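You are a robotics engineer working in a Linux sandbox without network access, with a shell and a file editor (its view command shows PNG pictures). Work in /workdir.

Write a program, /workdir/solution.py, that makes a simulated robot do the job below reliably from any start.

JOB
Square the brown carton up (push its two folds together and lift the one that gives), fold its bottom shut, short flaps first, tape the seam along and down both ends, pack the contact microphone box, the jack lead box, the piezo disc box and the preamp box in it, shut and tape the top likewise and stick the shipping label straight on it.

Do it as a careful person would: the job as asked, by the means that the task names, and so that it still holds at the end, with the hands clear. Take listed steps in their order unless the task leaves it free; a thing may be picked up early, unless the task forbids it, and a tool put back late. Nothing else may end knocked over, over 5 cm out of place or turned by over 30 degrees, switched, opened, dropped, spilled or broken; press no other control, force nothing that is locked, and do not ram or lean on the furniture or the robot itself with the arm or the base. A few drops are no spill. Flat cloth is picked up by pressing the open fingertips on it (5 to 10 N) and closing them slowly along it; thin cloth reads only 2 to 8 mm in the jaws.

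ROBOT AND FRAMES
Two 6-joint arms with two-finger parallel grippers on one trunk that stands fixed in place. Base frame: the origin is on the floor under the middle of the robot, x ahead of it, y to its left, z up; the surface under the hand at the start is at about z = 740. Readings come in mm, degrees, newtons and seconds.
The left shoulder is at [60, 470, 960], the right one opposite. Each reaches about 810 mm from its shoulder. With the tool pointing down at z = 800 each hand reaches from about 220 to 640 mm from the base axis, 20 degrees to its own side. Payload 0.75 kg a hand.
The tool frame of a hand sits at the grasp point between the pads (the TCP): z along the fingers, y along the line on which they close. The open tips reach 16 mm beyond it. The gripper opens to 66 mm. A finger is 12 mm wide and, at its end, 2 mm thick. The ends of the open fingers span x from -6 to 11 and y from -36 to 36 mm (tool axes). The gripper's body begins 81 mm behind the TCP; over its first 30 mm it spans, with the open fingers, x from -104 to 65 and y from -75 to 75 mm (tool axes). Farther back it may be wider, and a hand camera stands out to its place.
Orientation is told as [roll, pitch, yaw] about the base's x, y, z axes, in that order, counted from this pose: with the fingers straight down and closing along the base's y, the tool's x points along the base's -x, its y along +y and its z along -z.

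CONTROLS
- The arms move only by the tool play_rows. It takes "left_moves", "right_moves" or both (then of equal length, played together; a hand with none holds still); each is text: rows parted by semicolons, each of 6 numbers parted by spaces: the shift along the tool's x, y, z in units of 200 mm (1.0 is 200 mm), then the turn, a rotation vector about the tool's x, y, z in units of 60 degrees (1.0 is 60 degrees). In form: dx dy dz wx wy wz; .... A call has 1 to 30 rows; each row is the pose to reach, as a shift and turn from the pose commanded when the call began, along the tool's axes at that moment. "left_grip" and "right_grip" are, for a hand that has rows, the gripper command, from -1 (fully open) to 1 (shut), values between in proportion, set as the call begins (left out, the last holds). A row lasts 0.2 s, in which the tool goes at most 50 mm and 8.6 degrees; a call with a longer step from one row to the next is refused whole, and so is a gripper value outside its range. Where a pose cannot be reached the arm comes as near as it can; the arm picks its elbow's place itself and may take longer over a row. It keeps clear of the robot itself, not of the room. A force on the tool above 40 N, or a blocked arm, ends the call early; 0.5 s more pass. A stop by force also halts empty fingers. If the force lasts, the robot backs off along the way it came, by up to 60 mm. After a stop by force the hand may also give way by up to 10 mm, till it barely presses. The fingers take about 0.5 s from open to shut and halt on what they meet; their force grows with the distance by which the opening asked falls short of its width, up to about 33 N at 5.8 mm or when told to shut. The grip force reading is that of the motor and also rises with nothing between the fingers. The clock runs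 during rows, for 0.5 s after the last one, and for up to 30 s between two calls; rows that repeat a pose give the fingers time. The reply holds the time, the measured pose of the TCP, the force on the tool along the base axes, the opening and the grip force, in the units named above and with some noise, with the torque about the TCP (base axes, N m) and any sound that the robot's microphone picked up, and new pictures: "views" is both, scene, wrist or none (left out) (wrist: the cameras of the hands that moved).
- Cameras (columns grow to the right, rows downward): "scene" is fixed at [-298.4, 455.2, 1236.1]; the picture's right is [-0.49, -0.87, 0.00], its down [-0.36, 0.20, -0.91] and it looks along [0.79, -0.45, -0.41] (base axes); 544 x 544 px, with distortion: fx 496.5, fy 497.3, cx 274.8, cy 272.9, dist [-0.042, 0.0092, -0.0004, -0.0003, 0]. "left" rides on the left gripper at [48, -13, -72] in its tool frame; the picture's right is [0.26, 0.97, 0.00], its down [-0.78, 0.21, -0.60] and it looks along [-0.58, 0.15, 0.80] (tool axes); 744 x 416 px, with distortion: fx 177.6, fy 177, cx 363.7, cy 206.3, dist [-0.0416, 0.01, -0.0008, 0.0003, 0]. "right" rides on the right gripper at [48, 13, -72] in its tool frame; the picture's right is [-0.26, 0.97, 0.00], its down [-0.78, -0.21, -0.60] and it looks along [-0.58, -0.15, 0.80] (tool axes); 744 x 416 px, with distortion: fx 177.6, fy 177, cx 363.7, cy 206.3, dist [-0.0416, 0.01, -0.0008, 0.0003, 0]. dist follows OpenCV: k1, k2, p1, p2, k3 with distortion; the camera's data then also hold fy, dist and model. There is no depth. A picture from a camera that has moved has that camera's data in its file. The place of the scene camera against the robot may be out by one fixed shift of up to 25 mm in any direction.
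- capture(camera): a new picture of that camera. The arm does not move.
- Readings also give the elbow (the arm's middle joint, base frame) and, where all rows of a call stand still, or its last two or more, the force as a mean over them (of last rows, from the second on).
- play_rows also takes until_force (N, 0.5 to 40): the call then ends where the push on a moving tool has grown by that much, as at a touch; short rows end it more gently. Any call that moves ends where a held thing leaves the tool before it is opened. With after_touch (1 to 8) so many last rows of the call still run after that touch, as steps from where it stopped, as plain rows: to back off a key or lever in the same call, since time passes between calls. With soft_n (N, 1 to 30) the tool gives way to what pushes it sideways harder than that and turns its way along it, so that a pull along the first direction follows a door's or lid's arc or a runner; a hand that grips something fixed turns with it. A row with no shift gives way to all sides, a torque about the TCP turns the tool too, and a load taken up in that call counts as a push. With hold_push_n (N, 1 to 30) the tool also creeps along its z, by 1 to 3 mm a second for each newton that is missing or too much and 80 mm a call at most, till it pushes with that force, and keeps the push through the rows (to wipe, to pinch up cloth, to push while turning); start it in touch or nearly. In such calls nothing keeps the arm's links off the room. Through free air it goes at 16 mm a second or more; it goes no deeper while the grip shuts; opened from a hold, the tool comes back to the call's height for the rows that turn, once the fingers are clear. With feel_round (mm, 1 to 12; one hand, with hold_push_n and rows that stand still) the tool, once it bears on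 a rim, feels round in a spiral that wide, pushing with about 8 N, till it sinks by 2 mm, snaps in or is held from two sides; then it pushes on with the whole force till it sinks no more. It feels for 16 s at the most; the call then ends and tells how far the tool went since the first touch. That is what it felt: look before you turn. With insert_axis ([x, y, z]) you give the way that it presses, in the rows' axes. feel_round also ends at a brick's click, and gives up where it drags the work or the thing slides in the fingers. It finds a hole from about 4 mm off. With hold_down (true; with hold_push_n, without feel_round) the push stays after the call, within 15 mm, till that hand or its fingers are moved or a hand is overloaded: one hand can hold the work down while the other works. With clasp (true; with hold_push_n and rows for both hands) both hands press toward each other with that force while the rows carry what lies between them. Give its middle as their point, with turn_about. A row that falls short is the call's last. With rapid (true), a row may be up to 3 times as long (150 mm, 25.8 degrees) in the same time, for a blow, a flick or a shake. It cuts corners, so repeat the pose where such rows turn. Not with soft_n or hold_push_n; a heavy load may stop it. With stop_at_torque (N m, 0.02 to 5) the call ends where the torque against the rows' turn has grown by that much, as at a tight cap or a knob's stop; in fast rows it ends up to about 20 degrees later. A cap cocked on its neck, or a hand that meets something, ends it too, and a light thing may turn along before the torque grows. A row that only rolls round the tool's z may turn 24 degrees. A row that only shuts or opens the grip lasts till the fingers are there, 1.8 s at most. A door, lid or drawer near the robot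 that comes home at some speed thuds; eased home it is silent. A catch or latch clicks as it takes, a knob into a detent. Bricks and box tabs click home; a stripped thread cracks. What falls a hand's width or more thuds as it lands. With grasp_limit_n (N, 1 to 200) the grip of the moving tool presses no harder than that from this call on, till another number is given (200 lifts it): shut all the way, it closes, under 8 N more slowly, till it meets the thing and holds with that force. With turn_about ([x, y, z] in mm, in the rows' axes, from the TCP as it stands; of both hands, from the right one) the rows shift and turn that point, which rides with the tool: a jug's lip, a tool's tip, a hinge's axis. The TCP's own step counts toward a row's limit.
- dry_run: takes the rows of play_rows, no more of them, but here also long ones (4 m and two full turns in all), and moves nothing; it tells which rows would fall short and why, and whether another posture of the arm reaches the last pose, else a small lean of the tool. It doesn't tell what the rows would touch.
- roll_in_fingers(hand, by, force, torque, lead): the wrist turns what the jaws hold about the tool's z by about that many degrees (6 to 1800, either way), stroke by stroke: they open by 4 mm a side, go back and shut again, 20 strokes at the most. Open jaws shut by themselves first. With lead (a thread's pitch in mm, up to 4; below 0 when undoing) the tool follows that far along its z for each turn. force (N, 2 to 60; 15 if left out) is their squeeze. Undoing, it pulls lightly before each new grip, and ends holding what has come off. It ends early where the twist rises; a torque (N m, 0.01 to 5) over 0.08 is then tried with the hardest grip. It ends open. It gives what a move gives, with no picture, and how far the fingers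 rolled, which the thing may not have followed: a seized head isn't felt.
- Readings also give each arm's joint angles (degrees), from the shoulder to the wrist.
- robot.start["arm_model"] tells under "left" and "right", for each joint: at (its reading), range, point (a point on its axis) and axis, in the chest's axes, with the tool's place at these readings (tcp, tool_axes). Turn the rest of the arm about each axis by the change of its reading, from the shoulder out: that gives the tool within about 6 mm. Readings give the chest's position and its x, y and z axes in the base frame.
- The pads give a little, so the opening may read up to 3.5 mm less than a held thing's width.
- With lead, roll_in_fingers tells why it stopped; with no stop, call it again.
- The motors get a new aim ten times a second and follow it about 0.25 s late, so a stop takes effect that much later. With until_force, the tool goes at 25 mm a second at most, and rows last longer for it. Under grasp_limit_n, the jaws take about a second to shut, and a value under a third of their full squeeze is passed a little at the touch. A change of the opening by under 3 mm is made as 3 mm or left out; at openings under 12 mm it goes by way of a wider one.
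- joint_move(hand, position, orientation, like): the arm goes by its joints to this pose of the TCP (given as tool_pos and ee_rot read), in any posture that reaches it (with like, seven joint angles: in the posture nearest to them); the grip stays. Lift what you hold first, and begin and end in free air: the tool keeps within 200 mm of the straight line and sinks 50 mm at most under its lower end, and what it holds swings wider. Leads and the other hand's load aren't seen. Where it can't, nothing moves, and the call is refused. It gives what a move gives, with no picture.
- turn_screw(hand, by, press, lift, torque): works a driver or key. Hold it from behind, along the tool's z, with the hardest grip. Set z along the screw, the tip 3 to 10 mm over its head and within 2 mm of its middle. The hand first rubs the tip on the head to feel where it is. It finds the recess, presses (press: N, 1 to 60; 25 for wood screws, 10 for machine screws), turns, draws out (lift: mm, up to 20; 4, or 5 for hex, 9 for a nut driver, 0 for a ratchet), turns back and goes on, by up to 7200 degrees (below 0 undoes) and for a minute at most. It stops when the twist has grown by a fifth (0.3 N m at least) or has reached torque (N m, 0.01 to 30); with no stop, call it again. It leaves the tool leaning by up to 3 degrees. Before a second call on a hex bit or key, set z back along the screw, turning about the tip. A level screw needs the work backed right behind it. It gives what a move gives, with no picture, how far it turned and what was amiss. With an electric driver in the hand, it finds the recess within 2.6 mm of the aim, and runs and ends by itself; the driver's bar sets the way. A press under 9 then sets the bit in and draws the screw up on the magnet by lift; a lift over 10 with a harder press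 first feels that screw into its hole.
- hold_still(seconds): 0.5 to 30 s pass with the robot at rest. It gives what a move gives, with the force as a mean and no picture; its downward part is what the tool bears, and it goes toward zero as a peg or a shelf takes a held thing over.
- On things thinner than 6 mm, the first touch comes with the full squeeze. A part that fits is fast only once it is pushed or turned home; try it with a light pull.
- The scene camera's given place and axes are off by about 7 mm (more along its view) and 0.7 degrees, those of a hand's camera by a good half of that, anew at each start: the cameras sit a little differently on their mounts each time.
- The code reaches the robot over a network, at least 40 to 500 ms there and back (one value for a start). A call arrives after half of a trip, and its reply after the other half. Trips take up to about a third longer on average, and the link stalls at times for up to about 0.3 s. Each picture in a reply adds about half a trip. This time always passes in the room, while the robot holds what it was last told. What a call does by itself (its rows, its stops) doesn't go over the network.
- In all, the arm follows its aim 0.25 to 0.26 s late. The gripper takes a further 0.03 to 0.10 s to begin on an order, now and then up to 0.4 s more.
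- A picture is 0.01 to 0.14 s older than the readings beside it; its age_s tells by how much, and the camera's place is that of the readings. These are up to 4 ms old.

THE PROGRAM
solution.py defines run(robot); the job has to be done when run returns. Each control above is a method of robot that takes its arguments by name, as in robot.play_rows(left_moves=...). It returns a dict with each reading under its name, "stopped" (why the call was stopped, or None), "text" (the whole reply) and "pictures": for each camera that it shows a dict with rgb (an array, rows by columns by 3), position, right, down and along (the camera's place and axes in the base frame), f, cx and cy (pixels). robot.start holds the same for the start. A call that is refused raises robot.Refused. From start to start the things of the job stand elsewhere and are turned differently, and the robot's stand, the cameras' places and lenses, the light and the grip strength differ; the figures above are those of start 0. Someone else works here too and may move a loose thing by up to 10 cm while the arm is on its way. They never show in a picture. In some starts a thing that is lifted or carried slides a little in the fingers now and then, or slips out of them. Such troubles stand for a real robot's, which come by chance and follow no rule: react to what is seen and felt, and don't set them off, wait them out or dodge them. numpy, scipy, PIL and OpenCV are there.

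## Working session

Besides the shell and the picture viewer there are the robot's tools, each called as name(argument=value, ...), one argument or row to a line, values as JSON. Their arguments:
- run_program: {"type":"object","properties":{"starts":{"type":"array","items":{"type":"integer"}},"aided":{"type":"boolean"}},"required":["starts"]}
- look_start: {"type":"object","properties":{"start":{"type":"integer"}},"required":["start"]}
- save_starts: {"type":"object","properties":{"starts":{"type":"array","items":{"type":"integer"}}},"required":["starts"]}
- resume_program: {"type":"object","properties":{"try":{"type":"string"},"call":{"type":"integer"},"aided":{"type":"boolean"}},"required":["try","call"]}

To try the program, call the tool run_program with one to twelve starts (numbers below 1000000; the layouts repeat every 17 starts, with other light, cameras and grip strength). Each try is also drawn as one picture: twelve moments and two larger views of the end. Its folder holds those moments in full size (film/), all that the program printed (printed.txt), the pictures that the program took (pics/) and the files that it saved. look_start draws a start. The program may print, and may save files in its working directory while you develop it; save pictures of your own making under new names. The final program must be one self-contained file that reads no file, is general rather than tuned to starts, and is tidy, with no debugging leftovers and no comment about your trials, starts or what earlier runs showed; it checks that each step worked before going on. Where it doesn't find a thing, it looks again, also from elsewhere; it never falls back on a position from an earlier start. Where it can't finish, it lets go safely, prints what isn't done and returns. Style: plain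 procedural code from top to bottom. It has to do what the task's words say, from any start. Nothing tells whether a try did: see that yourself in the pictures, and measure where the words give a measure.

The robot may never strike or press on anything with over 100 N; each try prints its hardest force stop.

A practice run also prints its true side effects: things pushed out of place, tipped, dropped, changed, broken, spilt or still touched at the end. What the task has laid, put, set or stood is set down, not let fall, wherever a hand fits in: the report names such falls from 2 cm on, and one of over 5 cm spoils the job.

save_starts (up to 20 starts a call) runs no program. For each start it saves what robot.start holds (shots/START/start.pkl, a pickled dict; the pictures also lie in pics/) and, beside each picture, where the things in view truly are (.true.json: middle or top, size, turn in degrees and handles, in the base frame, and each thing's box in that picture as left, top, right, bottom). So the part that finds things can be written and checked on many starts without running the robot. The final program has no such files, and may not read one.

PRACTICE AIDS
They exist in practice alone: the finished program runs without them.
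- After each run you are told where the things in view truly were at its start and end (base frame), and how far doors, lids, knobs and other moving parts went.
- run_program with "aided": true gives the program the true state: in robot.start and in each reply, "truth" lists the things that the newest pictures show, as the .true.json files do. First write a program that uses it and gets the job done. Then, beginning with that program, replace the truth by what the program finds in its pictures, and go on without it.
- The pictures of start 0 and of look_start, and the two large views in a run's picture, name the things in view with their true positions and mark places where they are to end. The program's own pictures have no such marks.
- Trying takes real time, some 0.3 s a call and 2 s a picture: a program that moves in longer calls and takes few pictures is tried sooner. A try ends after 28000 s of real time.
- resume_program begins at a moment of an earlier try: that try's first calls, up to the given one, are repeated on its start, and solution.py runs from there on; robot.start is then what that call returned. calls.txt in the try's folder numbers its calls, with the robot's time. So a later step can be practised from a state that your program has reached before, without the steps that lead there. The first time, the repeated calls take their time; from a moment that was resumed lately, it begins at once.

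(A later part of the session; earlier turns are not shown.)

run_program(
  starts=[312,313,314,315,316,317,318,319,320,321,322,323],
)

```text
start 312: the program ran to its end; ended at 1154 s after 637 calls; force stops 0; side effects: none; picture: runs/123_start312/film.png
truly, at the start (base frame, mm): brown carton middle [424.0, 85.0, 742.0], turned -90.0 degrees; contact microphone box middle [520.0, 455.0, 763.0], turned 92.0 degrees; brown carton inside top [382.0, 85.0, 818.0], turned -90.0 degrees; jack lead box middle [394.0, 381.0, 765.0], turned 175.0 degrees; piezo disc box middle [557.0, 289.0, 763.0], turned -170.0 degrees; preamp box middle [310.0, 347.0, 766.0], turned 160.0 degrees; shipping label middle [437.0, -427.0, 815.0], turned -81.0 degrees; brown carton back bottom flap middle [338.0, -65.0, 751.0], turned to 0.0 degrees (shut 90.0, open 0.0); brown carton back wall middle [425.0, -65.0, 751.0], turned to 178.0 degrees (shut 90.0, open 0.0); brown carton front bottom flap middle [338.0, 85.0, 742.0], turned to 0.0 degrees (shut 90.0, open 0.0); brown carton left bottom flap middle [342.0, 115.0, 748.0], turned to 0.0 degrees (shut 90.0, open 0.0); brown carton back top flap middle [511.0, -65.0, 751.0], turned to 0.0 degrees (shut 90.0, open 0.0); brown carton left wall middle [424.0, 115.0, 748.0], turned to 2.0 degrees (shut 90.0, open 0.0); brown carton front top flap middle [511.0, 85.0, 742.0], turned to 0.0 degrees (shut 90.0, open 0.0); red tape gun middle [434.0, -249.0, 769.0], turned 9.0 degrees; brown carton left top flap middle [507.0, 115.0, 748.0], turned to 0.0 degrees (shut 90.0, open 0.0)
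truly, at the end (base frame, mm): brown carton middle [434.0, 19.0, 790.0], turned -38.0 degrees; shipping label middle [367.0, -69.0, 840.0], turned 52.0 degrees; label feeder middle [463.0, -423.0, 777.0], turned -81.0 degrees; red tape gun middle [437.0, -245.0, 769.0], turned 6.0 degrees; order board middle [452.0, 339.0, 744.0], turned -96.0 degrees; brown carton back top flap middle [360.0, -69.0, 838.0], turned to 90.4 degrees (shut 90.0, open 0.0); brown carton back wall middle [336.0, -99.0, 790.0], turned to 88.6 degrees (shut 90.0, open 0.0); brown carton right top flap middle [440.0, -82.0, 833.0], turned to 91.5 degrees (shut 90.0, open 0.0); brown carton right wall middle [469.0, -106.0, 790.0], turned to 91.4 degrees (shut 90.0, open 0.0); brown carton front top flap middle [411.0, -11.0, 838.0], turned to 90.3 degrees (shut 90.0, open 0.0); brown carton left top flap middle [331.0, 2.0, 832.0], turned to 93.0 degrees (shut 90.0, open 0.0); brown carton left wall middle [301.0, 27.0, 790.0], turned to 91.4 degrees (shut 90.0, open 0.0)
truly, parts that move: brown carton back bottom flap turns from 90 (shut) to 0 (open) degrees: 0 at the start, -22.5 to 90.5 on the way, 90.1 at the end; brown carton back wall turns from 90 (shut) to 0 (open) degrees: 178 at the start, 45 to 178 on the way, 88.6 at the end; brown carton front bottom flap turns from 90 (shut) to 0 (open) degrees: 0 at the start, -1.5 to 90.5 on the way, 90.2 at the end; brown carton left bottom flap turns from 90 (shut) to 0 (open) degrees: 0 at the start, -0.4 to 155 on the way, 89.9 at the end; brown carton back top flap turns from 90 (shut) to 0 (open) degrees: 0 at the start, -52.8 to 90.5 on the way, 90.4 at the end; brown carton left wall turns from 90 (shut) to 0 (open) degrees: 2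 at the start, 2 to 135 on the way, 91.4 at the end; brown carton front top flap turns from 90 (shut) to 0 (open) degrees: 0 at the start, -55.3 to 90.4 on the way, 90.3 at the end; brown carton left top flap turns from 90 (shut) to 0 (open) degrees: 0 at the start, -1.4 to 156.4 on the way, 93 at the end
The carton is packed, taped and labelled.

start 313: the program ran to its end; ended at 1156 s after 609 calls; force stops 0; side effects: none; picture: runs/123_start313/film.png
truly, at the start (base frame, mm): brown carton middle [475.0, 35.0, 742.0], turned -90.0 degrees; contact microphone box middle [598.0, 330.0, 767.0], turned -19.0 degrees; brown carton inside top [432.0, 35.0, 818.0], turned -90.0 degrees; jack lead box middle [465.0, 425.0, 763.0], turned -5.0 degrees; piezo disc box middle [575.0, 223.0, 761.0], turned 104.0 degrees; preamp box middle [399.0, 298.0, 766.0], turned 124.0 degrees; shipping label middle [481.0, -467.0, 815.0], turned -92.0 degrees; brown carton back bottom flap middle [388.0, -115.0, 751.0], turned to 0.0 degrees (shut 90.0, open 0.0); brown carton front bottom flap middle [388.0, 35.0, 742.0], turned to 0.0 degrees (shut 90.0, open 0.0); brown carton left bottom flap middle [392.0, 65.0, 748.0], turned to 0.0 degrees (shut 90.0, open 0.0); brown carton back wall middle [475.0, -115.0, 751.0], turned to 178.0 degrees (shut 90.0, open 0.0); brown carton left wall middle [475.0, 65.0, 748.0], turned to 2.0 degrees (shut 90.0, open 0.0); brown carton back top flap middle [561.0, -115.0, 751.0], turned to 0.0 degrees (shut 90.0, open 0.0); brown carton front top flap middle [561.0, 35.0, 742.0], turned to 0.0 degrees (shut 90.0, open 0.0); brown carton left top flap middle [557.0, 65.0, 748.0], turned to 0.0 degrees (shut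 90.0, open 0.0); order board middle [491.0, 316.0, 744.0], turned -77.0 degrees
truly, at the end (base frame, mm): brown carton middle [428.0, 17.0, 790.0], turned -39.0 degrees; shipping label middle [360.0, -68.0, 840.0], turned 52.0 degrees; red tape gun middle [496.0, -313.0, 769.0], turned 6.0 degrees; order board middle [491.0, 316.0, 744.0], turned -77.0 degrees; brown carton back top flap middle [352.0, -70.0, 838.0], turned to 90.4 degrees (shut 90.0, open 0.0); brown carton right top flap middle [433.0, -83.0, 833.0], turned to 91.9 degrees (shut 90.0, open 0.0); brown carton back wall middle [328.0, -99.0, 790.0], turned to 88.1 degrees (shut 90.0, open 0.0); label feeder middle [507.0, -468.0, 777.0], turned -92.0 degrees; brown carton right wall middle [461.0, -108.0, 790.0], turned to 91.9 degrees (shut 90.0, open 0.0); brown carton front top flap middle [404.0, -13.0, 838.0], turned to 90.3 degrees (shut 90.0, open 0.0); brown carton back bottom flap middle [352.0, -70.0, 742.0], turned to 90.0 degrees (shut 90.0, open 0.0); brown carton left top flap middle [324.0, 1.0, 832.0], turned to 93.6 degrees (shut 90.0, open 0.0); brown carton left wall middle [295.0, 26.0, 790.0], turned to 91.9 degrees (shut 90.0, open 0.0)
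truly, parts that move: brown carton back bottom flap turns from 90 (shut) to 0 (open) degrees: 0 at the start, -16.1 to 90.3 on the way, 90 at the end; brown carton front bottom flap turns from 90 (shut) to 0 (open) degrees: 0 at the start, -1.5 to 90.3 on the way, 90.1 at the end; brown carton left bottom flap turns from 90 (shut) to 0 (open) degrees: 0 at the start, -0.1 to 150.4 on the way, 89.8 at the end; brown carton back wall turns from 90 (shut) to 0 (open) degrees: 178 at the start, 45 to 178 on the way, 88.1 at the end; brown carton left wall turns from 90 (shut) to 0 (open) degrees: 2 at the start, 2 to 135 on the way, 91.9 at the end; brown carton back top flap turns from 90 (shut) to 0 (open) degrees: 0 at the start, -52.8 to 90.5 on the way, 90.4 at the end; brown carton front top flap turns from 90 (shut) to 0 (open) degrees: 0 at the start, -55 to 90.4 on the way, 90.3 at the end; brown carton left top flap turns from 90 (shut) to 0 (open) degrees: 0 at the start, -2.1 to 154.9 on the way, 93.6 at the end
The carton is packed, taped and labelled.

start 314: the program ran to its end; ended at 1203 s after 631 calls; force stops 0; side effects: none; picture: runs/123_start314/film.png
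truly, at the start (base frame, mm): brown carton middle [425.0, 85.0, 742.0], turned -90.0 degrees; contact microphone box middle [528.0, 354.0, 767.0], turned 68.0 degrees; brown carton inside top [382.0, 85.0, 818.0], turned -90.0 degrees; jack lead box middle [383.0, 460.0, 765.0], turned 69.0 degrees; piezo disc box middle [608.0, 440.0, 759.0], turned 90.0 degrees; preamp box middle [375.0, 281.0, 766.0], turned -155.0 degrees; shipping label middle [420.0, -433.0, 815.0], turned -94.0 degrees; brown carton back bottom flap middle [338.0, -65.0, 751.0], turned to 0.0 degrees (shut 90.0, open 0.0); order board middle [443.0, 350.0, 744.0], turned -103.0 degrees; brown carton front bottom flap middle [338.0, 85.0, 742.0], turned to 0.0 degrees (shut 90.0, open 0.0); brown carton left bottom flap middle [342.0, 115.0, 748.0], turned to 0.0 degrees (shut 90.0, open 0.0); brown carton back wall middle [425.0, -65.0, 751.0], turned to 178.0 degrees (shut 90.0, open 0.0); brown carton left wall middle [425.0, 115.0, 748.0], turned to 2.0 degrees (shut 90.0, open 0.0); brown carton back top flap middle [511.0, -65.0, 751.0], turned to 0.0 degrees (shut 90.0, open 0.0); brown carton left top flap middle [507.0, 115.0, 748.0], turned to 0.0 degrees (shut 90.0, open 0.0); brown carton front top flap middle [511.0, 85.0, 742.0], turned to 0.0 degrees (shut 90.0, open 0.0)
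truly, at the end (base frame, mm): brown carton middle [423.0, 16.0, 790.0], turned -40.0 degrees; shipping label middle [353.0, -69.0, 840.0], turned 51.0 degrees; red tape gun middle [427.0, -274.0, 769.0], turned 5.0 degrees; label feeder middle [446.0, -435.0, 777.0], turned -93.0 degrees; order board middle [443.0, 350.0, 744.0], turned -103.0 degrees; brown carton back top flap middle [348.0, -72.0, 838.0], turned to 90.5 degrees (shut 90.0, open 0.0); brown carton right top flap middle [426.0, -87.0, 832.0], turned to 93.0 degrees (shut 90.0, open 0.0); brown carton back wall middle [323.0, -101.0, 790.0], turned to 89.5 degrees (shut 90.0, open 0.0); brown carton right wall middle [455.0, -111.0, 790.0], turned to 90.5 degrees (shut 90.0, open 0.0); brown carton front top flap middle [398.0, -14.0, 838.0], turned to 90.5 degrees (shut 90.0, open 0.0); brown carton left top flap middle [320.0, 1.0, 831.0], turned to 94.9 degrees (shut 90.0, open 0.0); brown carton left wall middle [291.0, 26.0, 790.0], turned to 90.5 degrees (shut 90.0, open 0.0)
truly, parts that move: brown carton back bottom flap turns from 90 (shut) to 0 (open) degrees: 0 at the start, -20.4 to 90.5 on the way, 90.2 at the end; brown carton front bottom flap turns from 90 (shut) to 0 (open) degrees: 0 at the start, -1.2 to 90.5 on the way, 90.1 at the end; brown carton left bottom flap turns from 90 (shut) to 0 (open) degrees: 0 at the start, -0.1 to 152.5 on the way, 89.9 at the end; brown carton back wall turns from 90 (shut) to 0 (open) degrees: 178 at the start, 45 to 178 on the way, 89.5 at the end; brown carton left wall turns from 90 (shut) to 0 (open) degrees: 2 at the start, 2 to 135 on the way, 90.5 at the end; brown carton back top flap turns from 90 (shut) to 0 (open) degrees: 0 at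 the start, -52.6 to 91.1 on the way, 90.5 at the end; brown carton left top flap turns from 90 (shut) to 0 (open) degrees: 0 at the start, -1.7 to 167 on the way, 94.9 at the end; brown carton front top flap turns from 90 (shut) to 0 (open) degrees: 0 at the start, -55.7 to 90.8 on the way, 90.5 at the end
The carton is packed, taped and labelled.

start 315: the program ran to its end; ended at 1186 s after 613 calls; force stops 0; side effects: none; picture: runs/123_start315/film.png
truly, at the start (base frame, mm): brown carton middle [425.0, 85.0, 742.0], turned -90.0 degrees; contact microphone box middle [522.0, 292.0, 767.0], turned 2.0 degrees; brown carton inside top [382.0, 85.0, 818.0], turned -90.0 degrees; jack lead box middle [392.0, 330.0, 765.0], turned 94.0 degrees; piezo disc box middle [564.0, 463.0, 759.0], turned -120.0 degrees; preamp box middle [292.0, 337.0, 766.0], turned 13.0 degrees; shipping label middle [414.0, -435.0, 815.0], turned -72.0 degrees; order board middle [433.0, 352.0, 744.0], turned -97.0 degrees; brown carton left wall middle [425.0, 115.0, 748.0], turned to 2.0 degrees (shut 90.0, open 0.0); brown carton left bottom flap middle [342.0, 115.0, 748.0], turned to 0.0 degrees (shut 90.0, open 0.0); brown carton back bottom flap middle [338.0, -65.0, 751.0], turned to 0.0 degrees (shut 90.0, open 0.0); brown carton left top flap middle [507.0, 115.0, 748.0], turned to 0.0 degrees (shut 90.0, open 0.0); brown carton front bottom flap middle [338.0, 85.0, 742.0], turned to 0.0 degrees (shut 90.0, open 0.0); brown carton back wall middle [425.0, -65.0, 751.0], turned to 178.0 degrees (shut 90.0, open 0.0); brown carton front top flap middle [511.0, 85.0, 742.0], turned to 0.0 degrees (shut 90.0, open 0.0); brown carton back top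 flap middle [511.0, -65.0, 751.0], turned to 0.0 degrees (shut 90.0, open 0.0)
truly, at the end (base frame, mm): brown carton middle [425.0, 19.0, 790.0], turned -40.0 degrees; shipping label middle [350.0, -65.0, 840.0], turned 51.0 degrees; label feeder middle [438.0, -427.0, 777.0], turned -72.0 degrees; order board middle [433.0, 352.0, 744.0], turned -97.0 degrees; red tape gun middle [451.0, -271.0, 769.0], turned 0.0 degrees; brown carton back top flap middle [351.0, -70.0, 838.0], turned to 90.7 degrees (shut 90.0, open 0.0); brown carton right top flap middle [428.0, -84.0, 830.0], turned to 96.3 degrees (shut 90.0, open 0.0); brown carton back wall middle [326.0, -99.0, 790.0], turned to 90.2 degrees (shut 90.0, open 0.0); brown carton right wall middle [457.0, -109.0, 790.0], turned to 89.8 degrees (shut 90.0, open 0.0); brown carton front top flap middle [400.0, -10.0, 838.0], turned to 90.7 degrees (shut 90.0, open 0.0); brown carton left top flap middle [323.0, 4.0, 830.0], turned to 96.4 degrees (shut 90.0, open 0.0); brown carton left wall middle [294.0, 29.0, 790.0], turned to 89.8 degrees (shut 90.0, open 0.0)
truly, parts that move: brown carton left wall turns from 90 (shut) to 0 (open) degrees: 2 at the start, 2 to 135 on the way, 89.8 at the end; brown carton left bottom flap turns from 90 (shut) to 0 (open) degrees: 0 at the start, -0.1 to 154.2 on the way, 89.9 at the end; brown carton back bottom flap turns from 90 (shut) to 0 (open) degrees: 0 at the start, -24.6 to 90.6 on the way, 90.2 at the end; brown carton left top flap turns from 90 (shut) to 0 (open) degrees: 0 at the start, -1.3 to 158.2 on the way, 96.4 at the end; brown carton front bottom flap turns from 90 (shut) to 0 (open) degrees: 0 at the start, -1.5 to 90.5 on the way, 90.3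 at the end; brown carton back wall turns from 90 (shut) to 0 (open) degrees: 178 at the start, 45 to 178 on the way, 90.2 at the end; brown carton front top flap turns from 90 (shut) to 0 (open) degrees: 0 at the start, -53.7 to 90.8 on the way, 90.7 at the end; brown carton back top flap turns from 90 (shut) to 0 (open) degrees: 0 at the start, -52.8 to 90.8 on the way, 90.7 at the end
The carton is packed, taped and labelled.

start 316: the program ran to its end; ended at 1078 s after 612 calls; force stops 0; side effects: none; picture: runs/123_start316/film.png
truly, at the start (base frame, mm): brown carton middle [425.0, -15.0, 742.0], turned -90.0 degrees; contact microphone box middle [393.0, 276.0, 767.0], turned -123.0 degrees; brown carton inside top [382.0, -15.0, 818.0], turned -90.0 degrees; jack lead box middle [429.0, 400.0, 762.0], turned -75.0 degrees; piezo disc box middle [526.0, 189.0, 763.0], turned 155.0 degrees; preamp box middle [357.0, 180.0, 765.0], turned 8.0 degrees; shipping label middle [453.0, -523.0, 815.0], turned -86.0 degrees; brown carton back bottom flap middle [338.0, -165.0, 751.0], turned to 0.0 degrees (shut 90.0, open 0.0); brown carton back wall middle [425.0, -165.0, 751.0], turned to 178.0 degrees (shut 90.0, open 0.0); brown carton front bottom flap middle [338.0, -15.0, 742.0], turned to 0.0 degrees (shut 90.0, open 0.0); brown carton right bottom flap middle [342.0, -195.0, 744.0], turned to -0.0 degrees (shut 90.0, open 0.0); brown carton left bottom flap middle [342.0, 15.0, 748.0], turned to 0.0 degrees (shut 90.0, open 0.0); brown carton left wall middle [425.0, 15.0, 748.0], turned to 2.0 degrees (shut 90.0, open 0.0); brown carton back top flap middle [511.0, -165.0, 751.0], turned to 0.0 degrees (shut 90.0,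 open 0.0); brown carton front top flap middle [511.0, -15.0, 742.0], turned to 0.0 degrees (shut 90.0, open 0.0); brown carton left top flap middle [507.0, 15.0, 748.0], turned to 0.0 degrees (shut 90.0, open 0.0)
truly, at the end (base frame, mm): brown carton middle [425.0, 23.0, 790.0], turned -40.0 degrees; shipping label middle [358.0, -62.0, 840.0], turned 51.0 degrees; red tape gun middle [450.0, -357.0, 769.0], turned 5.0 degrees; order board middle [432.0, 271.0, 744.0], turned -106.0 degrees; brown carton back top flap middle [350.0, -65.0, 838.0], turned to 90.6 degrees (shut 90.0, open 0.0); brown carton right top flap middle [428.0, -79.0, 831.0], turned to 94.7 degrees (shut 90.0, open 0.0); brown carton back wall middle [325.0, -94.0, 790.0], turned to 89.7 degrees (shut 90.0, open 0.0); label feeder middle [479.0, -521.0, 777.0], turned -86.0 degrees; brown carton right wall middle [457.0, -104.0, 790.0], turned to 90.3 degrees (shut 90.0, open 0.0); brown carton left top flap middle [322.0, 8.0, 830.0], turned to 95.5 degrees (shut 90.0, open 0.0); brown carton front top flap middle [400.0, -6.0, 838.0], turned to 90.6 degrees (shut 90.0, open 0.0); brown carton left wall middle [293.0, 33.0, 790.0], turned to 90.3 degrees (shut 90.0, open 0.0)
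truly, parts that move: brown carton back bottom flap turns from 90 (shut) to 0 (open) degrees: 0 at the start, -16.8 to 90.5 on the way, 90.2 at the end; brown carton back wall turns from 90 (shut) to 0 (open) degrees: 178 at the start, 45 to 178 on the way, 89.7 at the end; brown carton front bottom flap turns from 90 (shut) to 0 (open) degrees: 0 at the start, -1.1 to 90.5 on the way, 90.2 at the end; brown carton right bottom flap turns from 90 (shut) to 0 (open) degrees: -0 at the start, -0.9 to 153 on the way, 89.7 at the end; brown carton left bottom flap turns from 90 (shut) to 0 (open) degrees: 0 at the start, -0.2 to 155.1 on the way, 89.7 at the end; brown carton left wall turns from 90 (shut) to 0 (open) degrees: 2 at the start, 2 to 135 on the way, 90.3 at the end; brown carton back top flap turns from 90 (shut) to 0 (open) degrees: 0 at the start, -54 to 90.7 on the way, 90.6 at the end; brown carton front top flap turns from 90 (shut) to 0 (open) degrees: 0 at the start, -55.3 to 90.6 on the way, 90.6 at the end
The carton is packed, taped and labelled.

start 317: the program ran to its end; ended at 1397 s after 712 calls; force stops 0; side effects: none; picture: runs/123_start317/film.png
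truly, at the start (base frame, mm): brown carton middle [425.0, -15.0, 742.0], turned -90.0 degrees; contact microphone box middle [569.0, 289.0, 767.0], turned 34.0 degrees; brown carton inside top [382.0, -15.0, 818.0], turned -90.0 degrees; jack lead box middle [399.0, 316.0, 765.0], turned -99.0 degrees; piezo disc box middle [532.0, 164.0, 763.0], turned 10.0 degrees; preamp box middle [399.0, 230.0, 766.0], turned -67.0 degrees; shipping label middle [428.0, -527.0, 815.0], turned -97.0 degrees; brown carton front bottom flap middle [338.0, -15.0, 742.0], turned to 0.0 degrees (shut 90.0, open 0.0); brown carton back bottom flap middle [338.0, -165.0, 751.0], turned to 0.0 degrees (shut 90.0, open 0.0); brown carton left bottom flap middle [342.0, 15.0, 748.0], turned to 0.0 degrees (shut 90.0, open 0.0); brown carton back wall middle [425.0, -165.0, 751.0], turned to 178.0 degrees (shut 90.0, open 0.0); brown carton left wall middle [424.0, 15.0, 748.0], turned to 2.0 degrees (shut 90.0, open 0.0); order board middle [452.0, 249.0, 744.0], turned -81.0 degrees; brown carton front top flap middle [511.0, -15.0, 742.0], turned to 0.0 degrees (shut 90.0, open 0.0); brown carton left top flap middle [507.0, 15.0, 748.0], turned to 0.0 degrees (shut 90.0, open 0.0); brown carton back top flap middle [511.0, -165.0, 751.0], turned to 0.0 degrees (shut 90.0, open 0.0)
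truly, at the end (base frame, mm): brown carton middle [420.0, 19.0, 790.0], turned -40.0 degrees; shipping label middle [355.0, -71.0, 840.0], turned 51.0 degrees; red tape gun middle [437.0, -360.0, 769.0], turned 6.0 degrees; order board middle [452.0, 249.0, 744.0], turned -81.0 degrees; brown carton back top flap middle [346.0, -70.0, 838.0], turned to 90.4 degrees (shut 90.0, open 0.0); brown carton right top flap middle [424.0, -84.0, 833.0], turned to 91.3 degrees (shut 90.0, open 0.0); brown carton back wall middle [321.0, -99.0, 790.0], turned to 90.0 degrees (shut 90.0, open 0.0); label feeder middle [454.0, -529.0, 777.0], turned -97.0 degrees; brown carton right wall middle [453.0, -109.0, 790.0], turned to 90.0 degrees (shut 90.0, open 0.0); brown carton left top flap middle [318.0, 4.0, 833.0], turned to 91.3 degrees (shut 90.0, open 0.0); brown carton front top flap middle [396.0, -11.0, 838.0], turned to 90.4 degrees (shut 90.0, open 0.0); brown carton left wall middle [289.0, 28.0, 790.0], turned to 90.0 degrees (shut 90.0, open 0.0)
truly, parts that move: brown carton front bottom flap turns from 90 (shut) to 0 (open) degrees: 0 at the start, -1.5 to 90.4 on the way, 90.1 at the end; brown carton back bottom flap turns from 90 (shut) to 0 (open) degrees: 0 at the start, -11.8 to 90.4 on the way, 90.1 at the end; brown carton left bottom flap turns from 90 (shut) to 0 (open) degrees: 0 at the start, -0.1 to 150.2 on the way, 89.9 at the end; brown carton back wall turns from 90 (shut) to 0 (open) degrees: 178 at the start, 45 to 178 on the way, 90 at the end; brown carton left wall turns from 90 (shut) to 0 (open) degrees: 2 at the start, 2 to 135 on the way, 90 at the end; brown carton front top flap turns from 90 (shut) to 0 (open) degrees: 0 at the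 start, -54.5 to 90.5 on the way, 90.4 at the end; brown carton left top flap turns from 90 (shut) to 0 (open) degrees: 0 at the start, -1.8 to 151.7 on the way, 91.3 at the end; brown carton back top flap turns from 90 (shut) to 0 (open) degrees: 0 at the start, -52.1 to 90.5 on the way, 90.4 at the end
The carton is packed, taped and labelled.

start 318: the program ran to its end; ended at 1160 s after 645 calls; force stops 0; side effects: none; picture: runs/123_start318/film.png
truly, at the start (base frame, mm): brown carton middle [425.0, 35.0, 742.0], turned -90.0 degrees; contact microphone box middle [587.0, 382.0, 766.0], turned 121.0 degrees; brown carton inside top [382.0, 35.0, 818.0], turned -90.0 degrees; jack lead box middle [401.0, 325.0, 765.0], turned 145.0 degrees; piezo disc box middle [305.0, 425.0, 761.0], turned -165.0 degrees; preamp box middle [281.0, 212.0, 763.0], turned 18.0 degrees; shipping label middle [451.0, -479.0, 815.0], turned -102.0 degrees; brown carton back bottom flap middle [338.0, -115.0, 751.0], turned to 0.0 degrees (shut 90.0, open 0.0); brown carton back wall middle [425.0, -115.0, 751.0], turned to 178.0 degrees (shut 90.0, open 0.0); brown carton right bottom flap middle [342.0, -145.0, 744.0], turned to -0.0 degrees (shut 90.0, open 0.0); brown carton front bottom flap middle [338.0, 35.0, 742.0], turned to 0.0 degrees (shut 90.0, open 0.0); brown carton left bottom flap middle [342.0, 65.0, 748.0], turned to 0.0 degrees (shut 90.0, open 0.0); brown carton left wall middle [425.0, 65.0, 748.0], turned to 2.0 degrees (shut 90.0, open 0.0); brown carton back top flap middle [511.0, -115.0, 751.0], turned to 0.0 degrees (shut 90.0, open 0.0); brown carton front top flap middle [511.0, 35.0, 742.0], turned to 0.0 degrees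 (shut 90.0, open 0.0); brown carton left top flap middle [507.0, 65.0, 748.0], turned to 0.0 degrees (shut 90.0, open 0.0)
truly, at the end (base frame, mm): brown carton middle [428.0, 22.0, 790.0], turned -38.0 degrees; shipping label middle [357.0, -66.0, 840.0], turned 53.0 degrees; red tape gun middle [438.0, -314.0, 769.0], turned 3.0 degrees; order board middle [433.0, 324.0, 744.0], turned -86.0 degrees; brown carton back top flap middle [354.0, -66.0, 838.0], turned to 90.4 degrees (shut 90.0, open 0.0); label feeder middle [476.0, -485.0, 777.0], turned -102.0 degrees; brown carton back wall middle [330.0, -97.0, 790.0], turned to 88.1 degrees (shut 90.0, open 0.0); brown carton right top flap middle [435.0, -78.0, 832.0], turned to 93.9 degrees (shut 90.0, open 0.0); brown carton right wall middle [464.0, -103.0, 790.0], turned to 91.9 degrees (shut 90.0, open 0.0); brown carton front top flap middle [405.0, -8.0, 838.0], turned to 90.4 degrees (shut 90.0, open 0.0); brown carton left top flap middle [324.0, 4.0, 831.0], turned to 94.2 degrees (shut 90.0, open 0.0); brown carton left wall middle [295.0, 28.0, 790.0], turned to 91.9 degrees (shut 90.0, open 0.0)
truly, parts that move: brown carton back bottom flap turns from 90 (shut) to 0 (open) degrees: 0 at the start, -15.8 to 90.4 on the way, 90 at the end; brown carton back wall turns from 90 (shut) to 0 (open) degrees: 178 at the start, 45 to 178 on the way, 88.1 at the end; brown carton right bottom flap turns from 90 (shut) to 0 (open) degrees: -0 at the start, -0.3 to 154.3 on the way, 89.7 at the end; brown carton front bottom flap turns from 90 (shut) to 0 (open) degrees: 0 at the start, -1.5 to 90.4 on the way, 90.1 at the end; brown carton left bottom flap turns from 90 (shut) to 0 (open) degrees: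 0 at the start, 0 to 150.3 on the way, 89.7 at the end; brown carton left wall turns from 90 (shut) to 0 (open) degrees: 2 at the start, 2 to 135 on the way, 91.9 at the end; brown carton back top flap turns from 90 (shut) to 0 (open) degrees: 0 at the start, -52.3 to 90.5 on the way, 90.4 at the end; brown carton front top flap turns from 90 (shut) to 0 (open) degrees: 0 at the start, -53.5 to 90.5 on the way, 90.4 at the end
The carton is packed, taped and labelled.

start 319: the program ran to its end; ended at 1485 s after 628 calls; force stops 0; side effects: none; picture: runs/123_start319/film.png
truly, at the start (base frame, mm): brown carton middle [425.0, 85.0, 742.0], turned -90.0 degrees; contact microphone box middle [609.0, 284.0, 767.0], turned 5.0 degrees; brown carton inside top [382.0, 85.0, 818.0], turned -90.0 degrees; jack lead box middle [379.0, 378.0, 765.0], turned 148.0 degrees; piezo disc box middle [323.0, 247.0, 763.0], turned 35.0 degrees; preamp box middle [450.0, 279.0, 766.0], turned 130.0 degrees; shipping label middle [400.0, -435.0, 815.0], turned -88.0 degrees; brown carton back bottom flap middle [338.0, -65.0, 751.0], turned to 0.0 degrees (shut 90.0, open 0.0); order board middle [464.0, 328.0, 744.0], turned -88.0 degrees; brown carton back wall middle [425.0, -65.0, 751.0], turned to 178.0 degrees (shut 90.0, open 0.0); brown carton front bottom flap middle [338.0, 85.0, 742.0], turned to 0.0 degrees (shut 90.0, open 0.0); brown carton left bottom flap middle [342.0, 115.0, 748.0], turned to 0.0 degrees (shut 90.0, open 0.0); brown carton left wall middle [425.0, 115.0, 748.0], turned to 2.0 degrees (shut 90.0, open 0.0); brown carton back top flap middle [511.0, -65.0, 751.0], turned to 0.0 degrees (shut 90.0, open 0.0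); brown carton left top flap middle [507.0, 115.0, 748.0], turned to 0.0 degrees (shut 90.0, open 0.0); red tape gun middle [435.0, -260.0, 769.0], turned 8.0 degrees
truly, at the end (base frame, mm): brown carton middle [423.0, 16.0, 790.0], turned -40.0 degrees; shipping label middle [355.0, -72.0, 840.0], turned 51.0 degrees; label feeder middle [426.0, -434.0, 777.0], turned -88.0 degrees; red tape gun middle [439.0, -263.0, 769.0], turned 8.0 degrees; order board middle [464.0, 328.0, 744.0], turned -88.0 degrees; brown carton back top flap middle [352.0, -75.0, 838.0], turned to 90.5 degrees (shut 90.0, open 0.0); brown carton back wall middle [328.0, -104.0, 790.0], turned to 91.9 degrees (shut 90.0, open 0.0); brown carton right top flap middle [427.0, -89.0, 831.0], turned to 94.8 degrees (shut 90.0, open 0.0); brown carton right wall middle [457.0, -113.0, 790.0], turned to 88.1 degrees (shut 90.0, open 0.0); brown carton front top flap middle [399.0, -13.0, 838.0], turned to 90.4 degrees (shut 90.0, open 0.0); brown carton left top flap middle [324.0, 1.0, 832.0], turned to 94.0 degrees (shut 90.0, open 0.0); brown carton left wall middle [294.0, 25.0, 790.0], turned to 88.1 degrees (shut 90.0, open 0.0)
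truly, parts that move: brown carton back bottom flap turns from 90 (shut) to 0 (open) degrees: 0 at the start, -24 to 90.5 on the way, 90.2 at the end; brown carton back wall turns from 90 (shut) to 0 (open) degrees: 178 at the start, 45 to 178 on the way, 91.9 at the end; brown carton front bottom flap turns from 90 (shut) to 0 (open) degrees: 0 at the start, -1.4 to 90.5 on the way, 90 at the end; brown carton left bottom flap turns from 90 (shut) to 0 (open) degrees: 0 at the start, 0 to 158.9 on the way, 89.8 at the end; brown carton left wall turns from 90 (shut) to 0 (open) degrees: 2 at the start, 2 to 135 on the way, 88.1 at the end; brown carton back top flap turns from 90 (shut) to 0 (open) degrees: 0 at the start, -52.9 to 90.7 on the way, 90.5 at the end; brown carton left top flap turns from 90 (shut) to 0 (open) degrees: 0 at the start, -1.4 to 155.5 on the way, 94 at the end; brown carton front top flap turns from 90 (shut) to 0 (open) degrees: 0 at the start, -54.8 to 90.5 on the way, 90.4 at the end
The carton is packed, taped and labelled.

start 320: the program ran to its end; ended at 1120 s after 614 calls; force stops 0; side effects: none; picture: runs/123_start320/film.png
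truly, at the start (base frame, mm): brown carton middle [425.0, 85.0, 742.0], turned -90.0 degrees; contact microphone box middle [599.0, 438.0, 765.0], turned 136.0 degrees; brown carton inside top [382.0, 85.0, 818.0], turned -90.0 degrees; jack lead box middle [570.0, 285.0, 765.0], turned -16.0 degrees; piezo disc box middle [475.0, 304.0, 763.0], turned 5.0 degrees; preamp box middle [481.0, 421.0, 766.0], turned 64.0 degrees; shipping label middle [453.0, -422.0, 815.0], turned -91.0 degrees; brown carton back bottom flap middle [338.0, -65.0, 751.0], turned to 0.0 degrees (shut 90.0, open 0.0); brown carton back wall middle [425.0, -65.0, 751.0], turned to 178.0 degrees (shut 90.0, open 0.0); brown carton back top flap middle [511.0, -65.0, 751.0], turned to 0.0 degrees (shut 90.0, open 0.0); brown carton front bottom flap middle [338.0, 85.0, 742.0], turned to 0.0 degrees (shut 90.0, open 0.0); brown carton left bottom flap middle [342.0, 115.0, 748.0], turned to 0.0 degrees (shut 90.0, open 0.0); brown carton left wall middle [425.0, 115.0, 748.0], turned to 2.0 degrees (shut 90.0, open 0.0); order board middle [444.0, 350.0, 744.0], turned -85.0 degrees; red tape gun middle [445.0, -265.0, 769.0], turned 10.0 degrees; brown carton front top flap middle [511.0, 85.0, 742.0], turned to 0.0 degrees (shut 90.0, open 0.0)
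truly, at the end (base frame, mm): brown carton middle [432.0, 25.0, 790.0], turned -40.0 degrees; shipping label middle [363.0, -63.0, 840.0], turned 51.0 degrees; red tape gun middle [447.0, -265.0, 769.0], turned 9.0 degrees; order board middle [444.0, 350.0, 744.0], turned -85.0 degrees; label feeder middle [479.0, -422.0, 777.0], turned -91.0 degrees; brown carton back top flap middle [357.0, -63.0, 838.0], turned to 90.6 degrees (shut 90.0, open 0.0); brown carton right top flap middle [435.0, -78.0, 830.0], turned to 96.1 degrees (shut 90.0, open 0.0); brown carton back wall middle [333.0, -92.0, 790.0], turned to 90.0 degrees (shut 90.0, open 0.0); brown carton right wall middle [464.0, -103.0, 790.0], turned to 90.0 degrees (shut 90.0, open 0.0); brown carton left top flap middle [330.0, 11.0, 831.0], turned to 95.1 degrees (shut 90.0, open 0.0); brown carton front top flap middle [408.0, -4.0, 838.0], turned to 90.6 degrees (shut 90.0, open 0.0); brown carton left wall middle [301.0, 35.0, 790.0], turned to 90.0 degrees (shut 90.0, open 0.0)
truly, parts that move: brown carton back bottom flap turns from 90 (shut) to 0 (open) degrees: 0 at the start, -23.9 to 90.5 on the way, 90.2 at the end; brown carton back wall turns from 90 (shut) to 0 (open) degrees: 178 at the start, 45 to 178 on the way, 90 at the end; brown carton back top flap turns from 90 (shut) to 0 (open) degrees: 0 at the start, -52.9 to 90.7 on the way, 90.6 at the end; brown carton front bottom flap turns from 90 (shut) to 0 (open) degrees: 0 at the start, -1.4 to 90.5 on the way, 90.1 at the end; brown carton left bottom flap turns from 90 (shut) to 0 (open) degrees: 0 at the start, 0 to 151.8 on the way, 89.9 at the end; brown carton left wall turns from 90 (shut) to 0 (open) degrees: 2 at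 the start, 2 to 135 on the way, 90 at the end; brown carton front top flap turns from 90 (shut) to 0 (open) degrees: 0 at the start, -54.7 to 90.7 on the way, 90.6 at the end; brown carton left top flap turns from 90 (shut) to 0 (open) degrees: 0 at the start, -1.4 to 155.3 on the way, 95.1 at the end
The carton is packed, taped and labelled.

start 321: the program ran to its end; ended at 1234 s after 632 calls; force stops 0; side effects: none; picture: runs/123_start321/film.png
truly, at the start (base frame, mm): brown carton middle [425.0, 85.0, 742.0], turned -90.0 degrees; contact microphone box middle [559.0, 308.0, 767.0], turned -7.0 degrees; brown carton inside top [382.0, 85.0, 818.0], turned -90.0 degrees; jack lead box middle [363.0, 453.0, 762.0], turned -107.0 degrees; piezo disc box middle [308.0, 236.0, 762.0], turned -81.0 degrees; preamp box middle [477.0, 384.0, 766.0], turned -85.0 degrees; shipping label middle [448.0, -426.0, 815.0], turned -98.0 degrees; brown carton back bottom flap middle [338.0, -65.0, 751.0], turned to 0.0 degrees (shut 90.0, open 0.0); brown carton front bottom flap middle [338.0, 85.0, 742.0], turned to 0.0 degrees (shut 90.0, open 0.0); brown carton left bottom flap middle [342.0, 115.0, 748.0], turned to 0.0 degrees (shut 90.0, open 0.0); brown carton back wall middle [425.0, -65.0, 751.0], turned to 178.0 degrees (shut 90.0, open 0.0); brown carton left wall middle [425.0, 115.0, 748.0], turned to 2.0 degrees (shut 90.0, open 0.0); order board middle [456.0, 337.0, 744.0], turned -85.0 degrees; brown carton back top flap middle [511.0, -65.0, 751.0], turned to 0.0 degrees (shut 90.0, open 0.0); brown carton front top flap middle [511.0, 85.0, 742.0], turned to 0.0 degrees (shut 90.0, open 0.0); brown carton left top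 flap middle [507.0, 115.0, 748.0], turned to 0.0 degrees (shut 90.0, open 0.0)
truly, at the end (base frame, mm): brown carton middle [426.0, 17.0, 790.0], turned -42.0 degrees; shipping label middle [355.0, -67.0, 840.0], turned 50.0 degrees; order board middle [456.0, 337.0, 744.0], turned -85.0 degrees; red tape gun middle [445.0, -255.0, 769.0], turned 3.0 degrees; label feeder middle [473.0, -429.0, 777.0], turned -98.0 degrees; brown carton back top flap middle [350.0, -70.0, 838.0], turned to 90.6 degrees (shut 90.0, open 0.0); brown carton right top flap middle [427.0, -86.0, 831.0], turned to 94.2 degrees (shut 90.0, open 0.0); brown carton back wall middle [324.0, -98.0, 790.0], turned to 90.1 degrees (shut 90.0, open 0.0); brown carton right wall middle [455.0, -112.0, 790.0], turned to 89.9 degrees (shut 90.0, open 0.0); brown carton front top flap middle [401.0, -12.0, 838.0], turned to 90.6 degrees (shut 90.0, open 0.0); brown carton left top flap middle [324.0, 5.0, 831.0], turned to 94.5 degrees (shut 90.0, open 0.0); brown carton left wall middle [295.0, 30.0, 790.0], turned to 89.9 degrees (shut 90.0, open 0.0)
truly, parts that move: brown carton back bottom flap turns from 90 (shut) to 0 (open) degrees: 0 at the start, -10.9 to 90.5 on the way, 90.2 at the end; brown carton front bottom flap turns from 90 (shut) to 0 (open) degrees: 0 at the start, -1.5 to 90.5 on the way, 90.2 at the end; brown carton left bottom flap turns from 90 (shut) to 0 (open) degrees: 0 at the start, -0.3 to 151.1 on the way, 89.8 at the end; brown carton back wall turns from 90 (shut) to 0 (open) degrees: 178 at the start, 45 to 178 on the way, 90.1 at the end; brown carton left wall turns from 90 (shut) to 0 (open) degrees: 2 at the start, 2 to 135 on the way, 89.9 at the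 end; brown carton back top flap turns from 90 (shut) to 0 (open) degrees: 0 at the start, -52.1 to 90.7 on the way, 90.6 at the end; brown carton front top flap turns from 90 (shut) to 0 (open) degrees: 0 at the start, -53.2 to 90.7 on the way, 90.6 at the end; brown carton left top flap turns from 90 (shut) to 0 (open) degrees: 0 at the start, -1.4 to 159 on the way, 94.5 at the end
The carton is packed, taped and labelled.

start 322: the program ran to its end; ended at 1397 s after 601 calls; force stops 0; side effects: none; picture: runs/123_start322/film.png
truly, at the start (base frame, mm): brown carton middle [474.0, 35.0, 742.0], turned -90.0 degrees; contact microphone box middle [512.0, 381.0, 767.0], turned -77.0 degrees; brown carton inside top [432.0, 35.0, 818.0], turned -90.0 degrees; jack lead box middle [381.0, 328.0, 765.0], turned -28.0 degrees; piezo disc box middle [637.0, 232.0, 761.0], turned 45.0 degrees; preamp box middle [499.0, 203.0, 764.0], turned 88.0 degrees; shipping label middle [454.0, -485.0, 815.0], turned -79.0 degrees; brown carton back bottom flap middle [388.0, -115.0, 751.0], turned to 0.0 degrees (shut 90.0, open 0.0); brown carton front bottom flap middle [388.0, 35.0, 742.0], turned to 0.0 degrees (shut 90.0, open 0.0); brown carton right bottom flap middle [392.0, -145.0, 744.0], turned to -0.0 degrees (shut 90.0, open 0.0); brown carton left bottom flap middle [392.0, 65.0, 748.0], turned to 0.0 degrees (shut 90.0, open 0.0); brown carton back wall middle [475.0, -115.0, 751.0], turned to 178.0 degrees (shut 90.0, open 0.0); order board middle [502.0, 316.0, 744.0], turned -78.0 degrees; brown carton left wall middle [474.0, 65.0, 748.0], turned to 2.0 degrees (shut 90.0, open 0.0); brown carton back top flap middle [561.0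, -115.0, 751.0], turned to 0.0 degrees (shut 90.0, open 0.0); brown carton front top flap middle [561.0, 35.0, 742.0], turned to 0.0 degrees (shut 90.0, open 0.0)
truly, at the end (base frame, mm): brown carton middle [422.0, 19.0, 790.0], turned -40.0 degrees; shipping label middle [352.0, -66.0, 840.0], turned 51.0 degrees; red tape gun middle [475.0, -316.0, 769.0], turned 2.0 degrees; label feeder middle [480.0, -480.0, 777.0], turned -79.0 degrees; order board middle [502.0, 316.0, 744.0], turned -78.0 degrees; brown carton back top flap middle [350.0, -71.0, 838.0], turned to 90.4 degrees (shut 90.0, open 0.0); brown carton right top flap middle [426.0, -86.0, 833.0], turned to 92.2 degrees (shut 90.0, open 0.0); brown carton back wall middle [325.0, -101.0, 790.0], turned to 91.2 degrees (shut 90.0, open 0.0); brown carton right wall middle [455.0, -110.0, 790.0], turned to 88.8 degrees (shut 90.0, open 0.0); brown carton front top flap middle [397.0, -10.0, 838.0], turned to 90.4 degrees (shut 90.0, open 0.0); brown carton left top flap middle [321.0, 4.0, 833.0], turned to 91.5 degrees (shut 90.0, open 0.0); brown carton left wall middle [292.0, 28.0, 790.0], turned to 88.8 degrees (shut 90.0, open 0.0); brown carton front bottom flap middle [397.0, -10.0, 742.0], turned to 90.0 degrees (shut 90.0, open 0.0)
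truly, parts that move: brown carton back bottom flap turns from 90 (shut) to 0 (open) degrees: 0 at the start, -21.8 to 90.5 on the way, 90.2 at the end; brown carton front bottom flap turns from 90 (shut) to 0 (open) degrees: 0 at the start, 0 to 90.5 on the way, 90 at the end; brown carton right bottom flap turns from 90 (shut) to 0 (open) degrees: -0 at the start, -0.2 to 148.9 on the way, 89.7 at the end; brown carton left bottom flap turns from 90 (shut) to 0 (open) degrees: 0 at the start, -0.7 to 152.9 on the way, 89.8 at the end; brown carton back wall turns from 90 (shut) to 0 (open) degrees: 178 at the start, 45 to 178 on the way, 91.2 at the end; brown carton left wall turns from 90 (shut) to 0 (open) degrees: 2 at the start, 2 to 135 on the way, 88.8 at the end; brown carton back top flap turns from 90 (shut) to 0 (open) degrees: 0 at the start, -53.4 to 90.4 on the way, 90.4 at the end; brown carton front top flap turns from 90 (shut) to 0 (open) degrees: 0 at the start, -53.4 to 90.4 on the way, 90.4 at the end
The carton is packed, taped and labelled.

start 323: the program ran to its end; ended at 1213 s after 570 calls; force stops 0; side effects: none; picture: runs/123_start323/film.png
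truly, at the start (base frame, mm): brown carton middle [424.0, 85.0, 742.0], turned -90.0 degrees; contact microphone box middle [418.0, 416.0, 767.0], turned 76.0 degrees; brown carton inside top [382.0, 85.0, 818.0], turned -90.0 degrees; jack lead box middle [453.0, 251.0, 764.0], turned -176.0 degrees; piezo disc box middle [603.0, 314.0, 762.0], turned 47.0 degrees; preamp box middle [312.0, 270.0, 766.0], turned 41.0 degrees; shipping label middle [427.0, -441.0, 815.0], turned -84.0 degrees; order board middle [442.0, 357.0, 744.0], turned -83.0 degrees; brown carton back bottom flap middle [338.0, -65.0, 751.0], turned to 0.0 degrees (shut 90.0, open 0.0); brown carton back wall middle [425.0, -65.0, 751.0], turned to 178.0 degrees (shut 90.0, open 0.0); brown carton front bottom flap middle [338.0, 85.0, 742.0], turned to 0.0 degrees (shut 90.0, open 0.0); brown carton back top flap middle [511.0, -65.0, 751.0], turned to 0.0 degrees (shut 90.0, open 0.0); brown carton left bottom flap middle [342.0, 115.0, 748.0], turned to 0.0 degrees (shut 90.0, open 0.0); brown carton left wall middle [424.0, 115.0, 748.0], turned to 2.0 degrees (shut 90.0, open 0.0); brown carton front top flap middle [511.0, 85.0, 742.0], turned to 0.0 degrees (shut 90.0, open 0.0); red tape gun middle [439.0, -264.0, 769.0], turned 8.0 degrees
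truly, at the end (base frame, mm): brown carton middle [430.0, 20.0, 790.0], turned -39.0 degrees; shipping label middle [361.0, -67.0, 840.0], turned 52.0 degrees; red tape gun middle [439.0, -263.0, 769.0], turned 6.0 degrees; label feeder middle [453.0, -438.0, 777.0], turned -84.0 degrees; order board middle [442.0, 357.0, 744.0], turned -83.0 degrees; brown carton back top flap middle [353.0, -66.0, 838.0], turned to 90.3 degrees (shut 90.0, open 0.0); brown carton right top flap middle [433.0, -81.0, 834.0], turned to 90.0 degrees (shut 90.0, open 0.0); brown carton back wall middle [328.0, -95.0, 790.0], turned to 88.1 degrees (shut 90.0, open 0.0); brown carton right wall middle [462.0, -106.0, 790.0], turned to 91.9 degrees (shut 90.0, open 0.0); brown carton front top flap middle [406.0, -10.0, 838.0], turned to 90.3 degrees (shut 90.0, open 0.0); brown carton left top flap middle [325.0, 5.0, 834.0], turned to 90.0 degrees (shut 90.0, open 0.0); brown carton left wall middle [297.0, 30.0, 790.0], turned to 91.9 degrees (shut 90.0, open 0.0)
truly, parts that move: brown carton back bottom flap turns from 90 (shut) to 0 (open) degrees: 0 at the start, -23.6 to 90.3 on the way, 90 at the end; brown carton back wall turns from 90 (shut) to 0 (open) degrees: 178 at the start, 45 to 178 on the way, 88.1 at the end; brown carton front bottom flap turns from 90 (shut) to 0 (open) degrees: 0 at the start, -0.5 to 90.3 on the way, 90 at the end; brown carton back top flap turns from 90 (shut) to 0 (open) degrees: 0 at the start, -52.3 to 90.3 on the way, 90.3 at the end; brown carton left bottom flap turns from 90 (shut) to 0 (open) degrees: 0 at the start, -0.2 to 149.2 on the way, 89.8 at the end; brown carton left wall turns from 90 (shut) to 0 (open) degrees: 2 at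 the start, 2 to 135 on the way, 91.9 at the end; brown carton front top flap turns from 90 (shut) to 0 (open) degrees: 0 at the start, -54.9 to 90.3 on the way, 90.3 at the end; brown carton left top flap turns from 90 (shut) to 0 (open) degrees: 0 at the start, -1.3 to 151.4 on the way, 90 at the end
The carton is packed, taped and labelled.
```

```bash
cd /workdir; python3 dev/verify.py 123_start312 123_start313 123_start314 123_start315 123_start316 123_start317 && cp v/m.png v/m1.png && python3 dev/verify.py 123_start318 123_start319 123_start320 123_start321 123_start322 123_start323 && cp v/m.png v/m2.png
python3 - <<'E'
import glob, os
for d in sorted(glob.glob("/workdir/runs/123_start*")):
    fs = sorted(glob.glob(d + "/pics/*.png"), key=lambda f: int(os.path.basename(f).split("_")[0]))
    groups, last = [], -9
    for f in fs:
        n = int(os.path.basename(f).split("_")[0]); k = f.split("_")[-1][0]
        if n - last > 1: groups.append("")
        groups[-1] += k; last = n
    print(d[-3:], len(fs), " ".join(groups[14:]))
E
cat runs/123_start*/printed.txt | sort | uniq -c; md5sum solution.py solution_123.py
```

```text
312 189 lrs lrs lrs rs lrs lr s lrs lrs lrs lrs rs rs rs rss rs rs s rs s s s lrs lrs lrs lrs lrs lrs ls ls ls ls lrrs lr ls ls lrrs lr ls ls lrrs lr ls ls lrrs lr lrs lrs lrs lrs rs rs rs rss rs rs s rs s s s lrs lrs lrs rs rs lsls lrs
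313 189 lrs lrs lrs rs lrs lrs lrs lrs lrs lrs rs rs rs rss rs s rs s s s lrs lrs lrs lrs lrs lrs ls ls lrrs lr ls ls lrrs lr ls ls lrrs lr ls ls lrrs lr lrs lrs lrs lrs lrs lrs rs rs rs rss rs rs s rs s s s lrs lrs lrs rs rs lsls lrs
314 194 lrs lrs lrs rs lrs l rs lrs lrs lrs lrs rs rs rs rss rs s rs s s s lrs lrs lrs lrs lrs lrs ls ls lrrs lr ls ls lrrs lr ls ls lrrs lr ls ls lrrs lr lrs lrs lrs lrs lrs lrs rs rs rs rss rs rs rss rs s rs s s s lrs lrs lrs rs rs lsls lrs
315 187 lr lrs l rs lrs rs lrs lrs lrs lrs lrs lrs rs rs rs rss rs s rs s s s lrs lrs lrs lrs lrs lrs ls ls lrrs lr ls ls lrrs lr ls ls lrrs lr ls ls lrrs lr lrs lrs lrs lrs lrs lrs rs rs rs rss rs s rs s s s lrs lrs lrs rs rs lsls lrs
316 191 lrs lrs lrs rs lrs lrs lrs lrs lrs lrs rs rs rs rss rs rs s rs s s s lrs lrs lrs lrs lrs lrs ls ls lrrs lr ls ls lrrs lr ls ls ls lrrs lr ls ls lrrs lr lrs lrs lrs lrs lrs lrs rs rs rs rss rs s rs s s s lrs lrs lrs rs rs lsls lrs
317 204 lr lr s lrs lrs rs lrs lrs lrs lrs lrs lrs rs rs rs rss rs s rs s s s lrs lrs lrs lrs lrs lrs ls ls lrrs lr ls ls lrrs lr ls ls lrrs lr ls ls lrrs lr lrs lrs lrs lrs rs rs rs rss rs s rs s s s lrs ls rs rs rss rs s rs s s s lrs lrs lrs lrs rs rs lsls lrs
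318 197 lrs lrs lrs rs lrs lrs lrs lrs lrs lrs rs rs rs rss rs s rs s s s rs rs rs rs rs lrs lrs lrs lrs lrs lrs ls ls lrrs lr ls ls lrrs lr ls ls lrrs lr ls ls lrrs lr lrs lrs lrs lrs lrs lrs rs rs rs rss rs s rs s s s lrs lrs lrs rs rs lsls lrs
319 193 lr lr lr lrs l rs l rs r s lrs lr s lrs lrs lrs lrs lrs lrs rs rs rs rss rs s rs s s s lrs lrs lrs lrs lrs lrs ls ls lrrs lr ls ls lrrs lr ls ls lrrs lr ls ls lrrs lr lrs lrs lrs lrs lrs lrs rs rs rs rss rs s rs s s s lrs lrs lrs rs rs lsls lrs
320 193 lrs lrs lrs r s lrs lrs lrs lrs lrs lrs lrs lrs rs rs rs rss rs s rs s s s lrs lrs lrs lrs lrs lrs ls ls lrrs lr ls ls lrrs lr ls ls lrrs lr ls ls lrrs lr lrs lrs lrs lrs lrs lrs rs rs rs rss rs s rs s s s lrs lrs lrs rs rs lsls lrs
321 193 lrs lrs lrs rs lrs lr s lrs lrs lrs lrs lrs lrs rs rs rs rss rs s rs s s s lrs lrs lrs lrs lrs l rs ls ls lrrs lr ls ls lrrs lr ls ls lrrs lr ls ls lrrs lr lrs lrs lrs lrs lrs lrs rs rs rs rss rs s rs s s s lrs lrs lrs rs rs lsls lrs
322 181 lr lrs lrs lrs rs lrs lr s lrs lrs lrs lrs rs rs rs rss rs s rs s s s lrs lrs lrs lrs lrs lrs ls ls lrrs lr ls ls lrrs lr ls ls lrrs lr ls ls lrrs lr lrs lrs lrs lrs rs rs rs rss rs s rs s s s lrs lrs lrs rs rs lsls lrs
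323 181 lrs lrs lrs rs lrs lr s lrs lrs lrs lrs rs rs rs rss rs s rs s s s lrs lrs lrs lrs lrs lrs ls ls lrrs lr ls ls lrrs lr ls ls lrrs lr ls ls lrrs lr lrs lrs lrs lrs rs rs rs rss rs s rs s s s lrs lrs lrs rs rs lsls lrs
     12 The carton is packed, taped and labelled.
63be4d3fb5c4b0f6020c67fd7a70e2e0  solution.py
63be4d3fb5c4b0f6020c67fd7a70e2e0  solution_123.py
```

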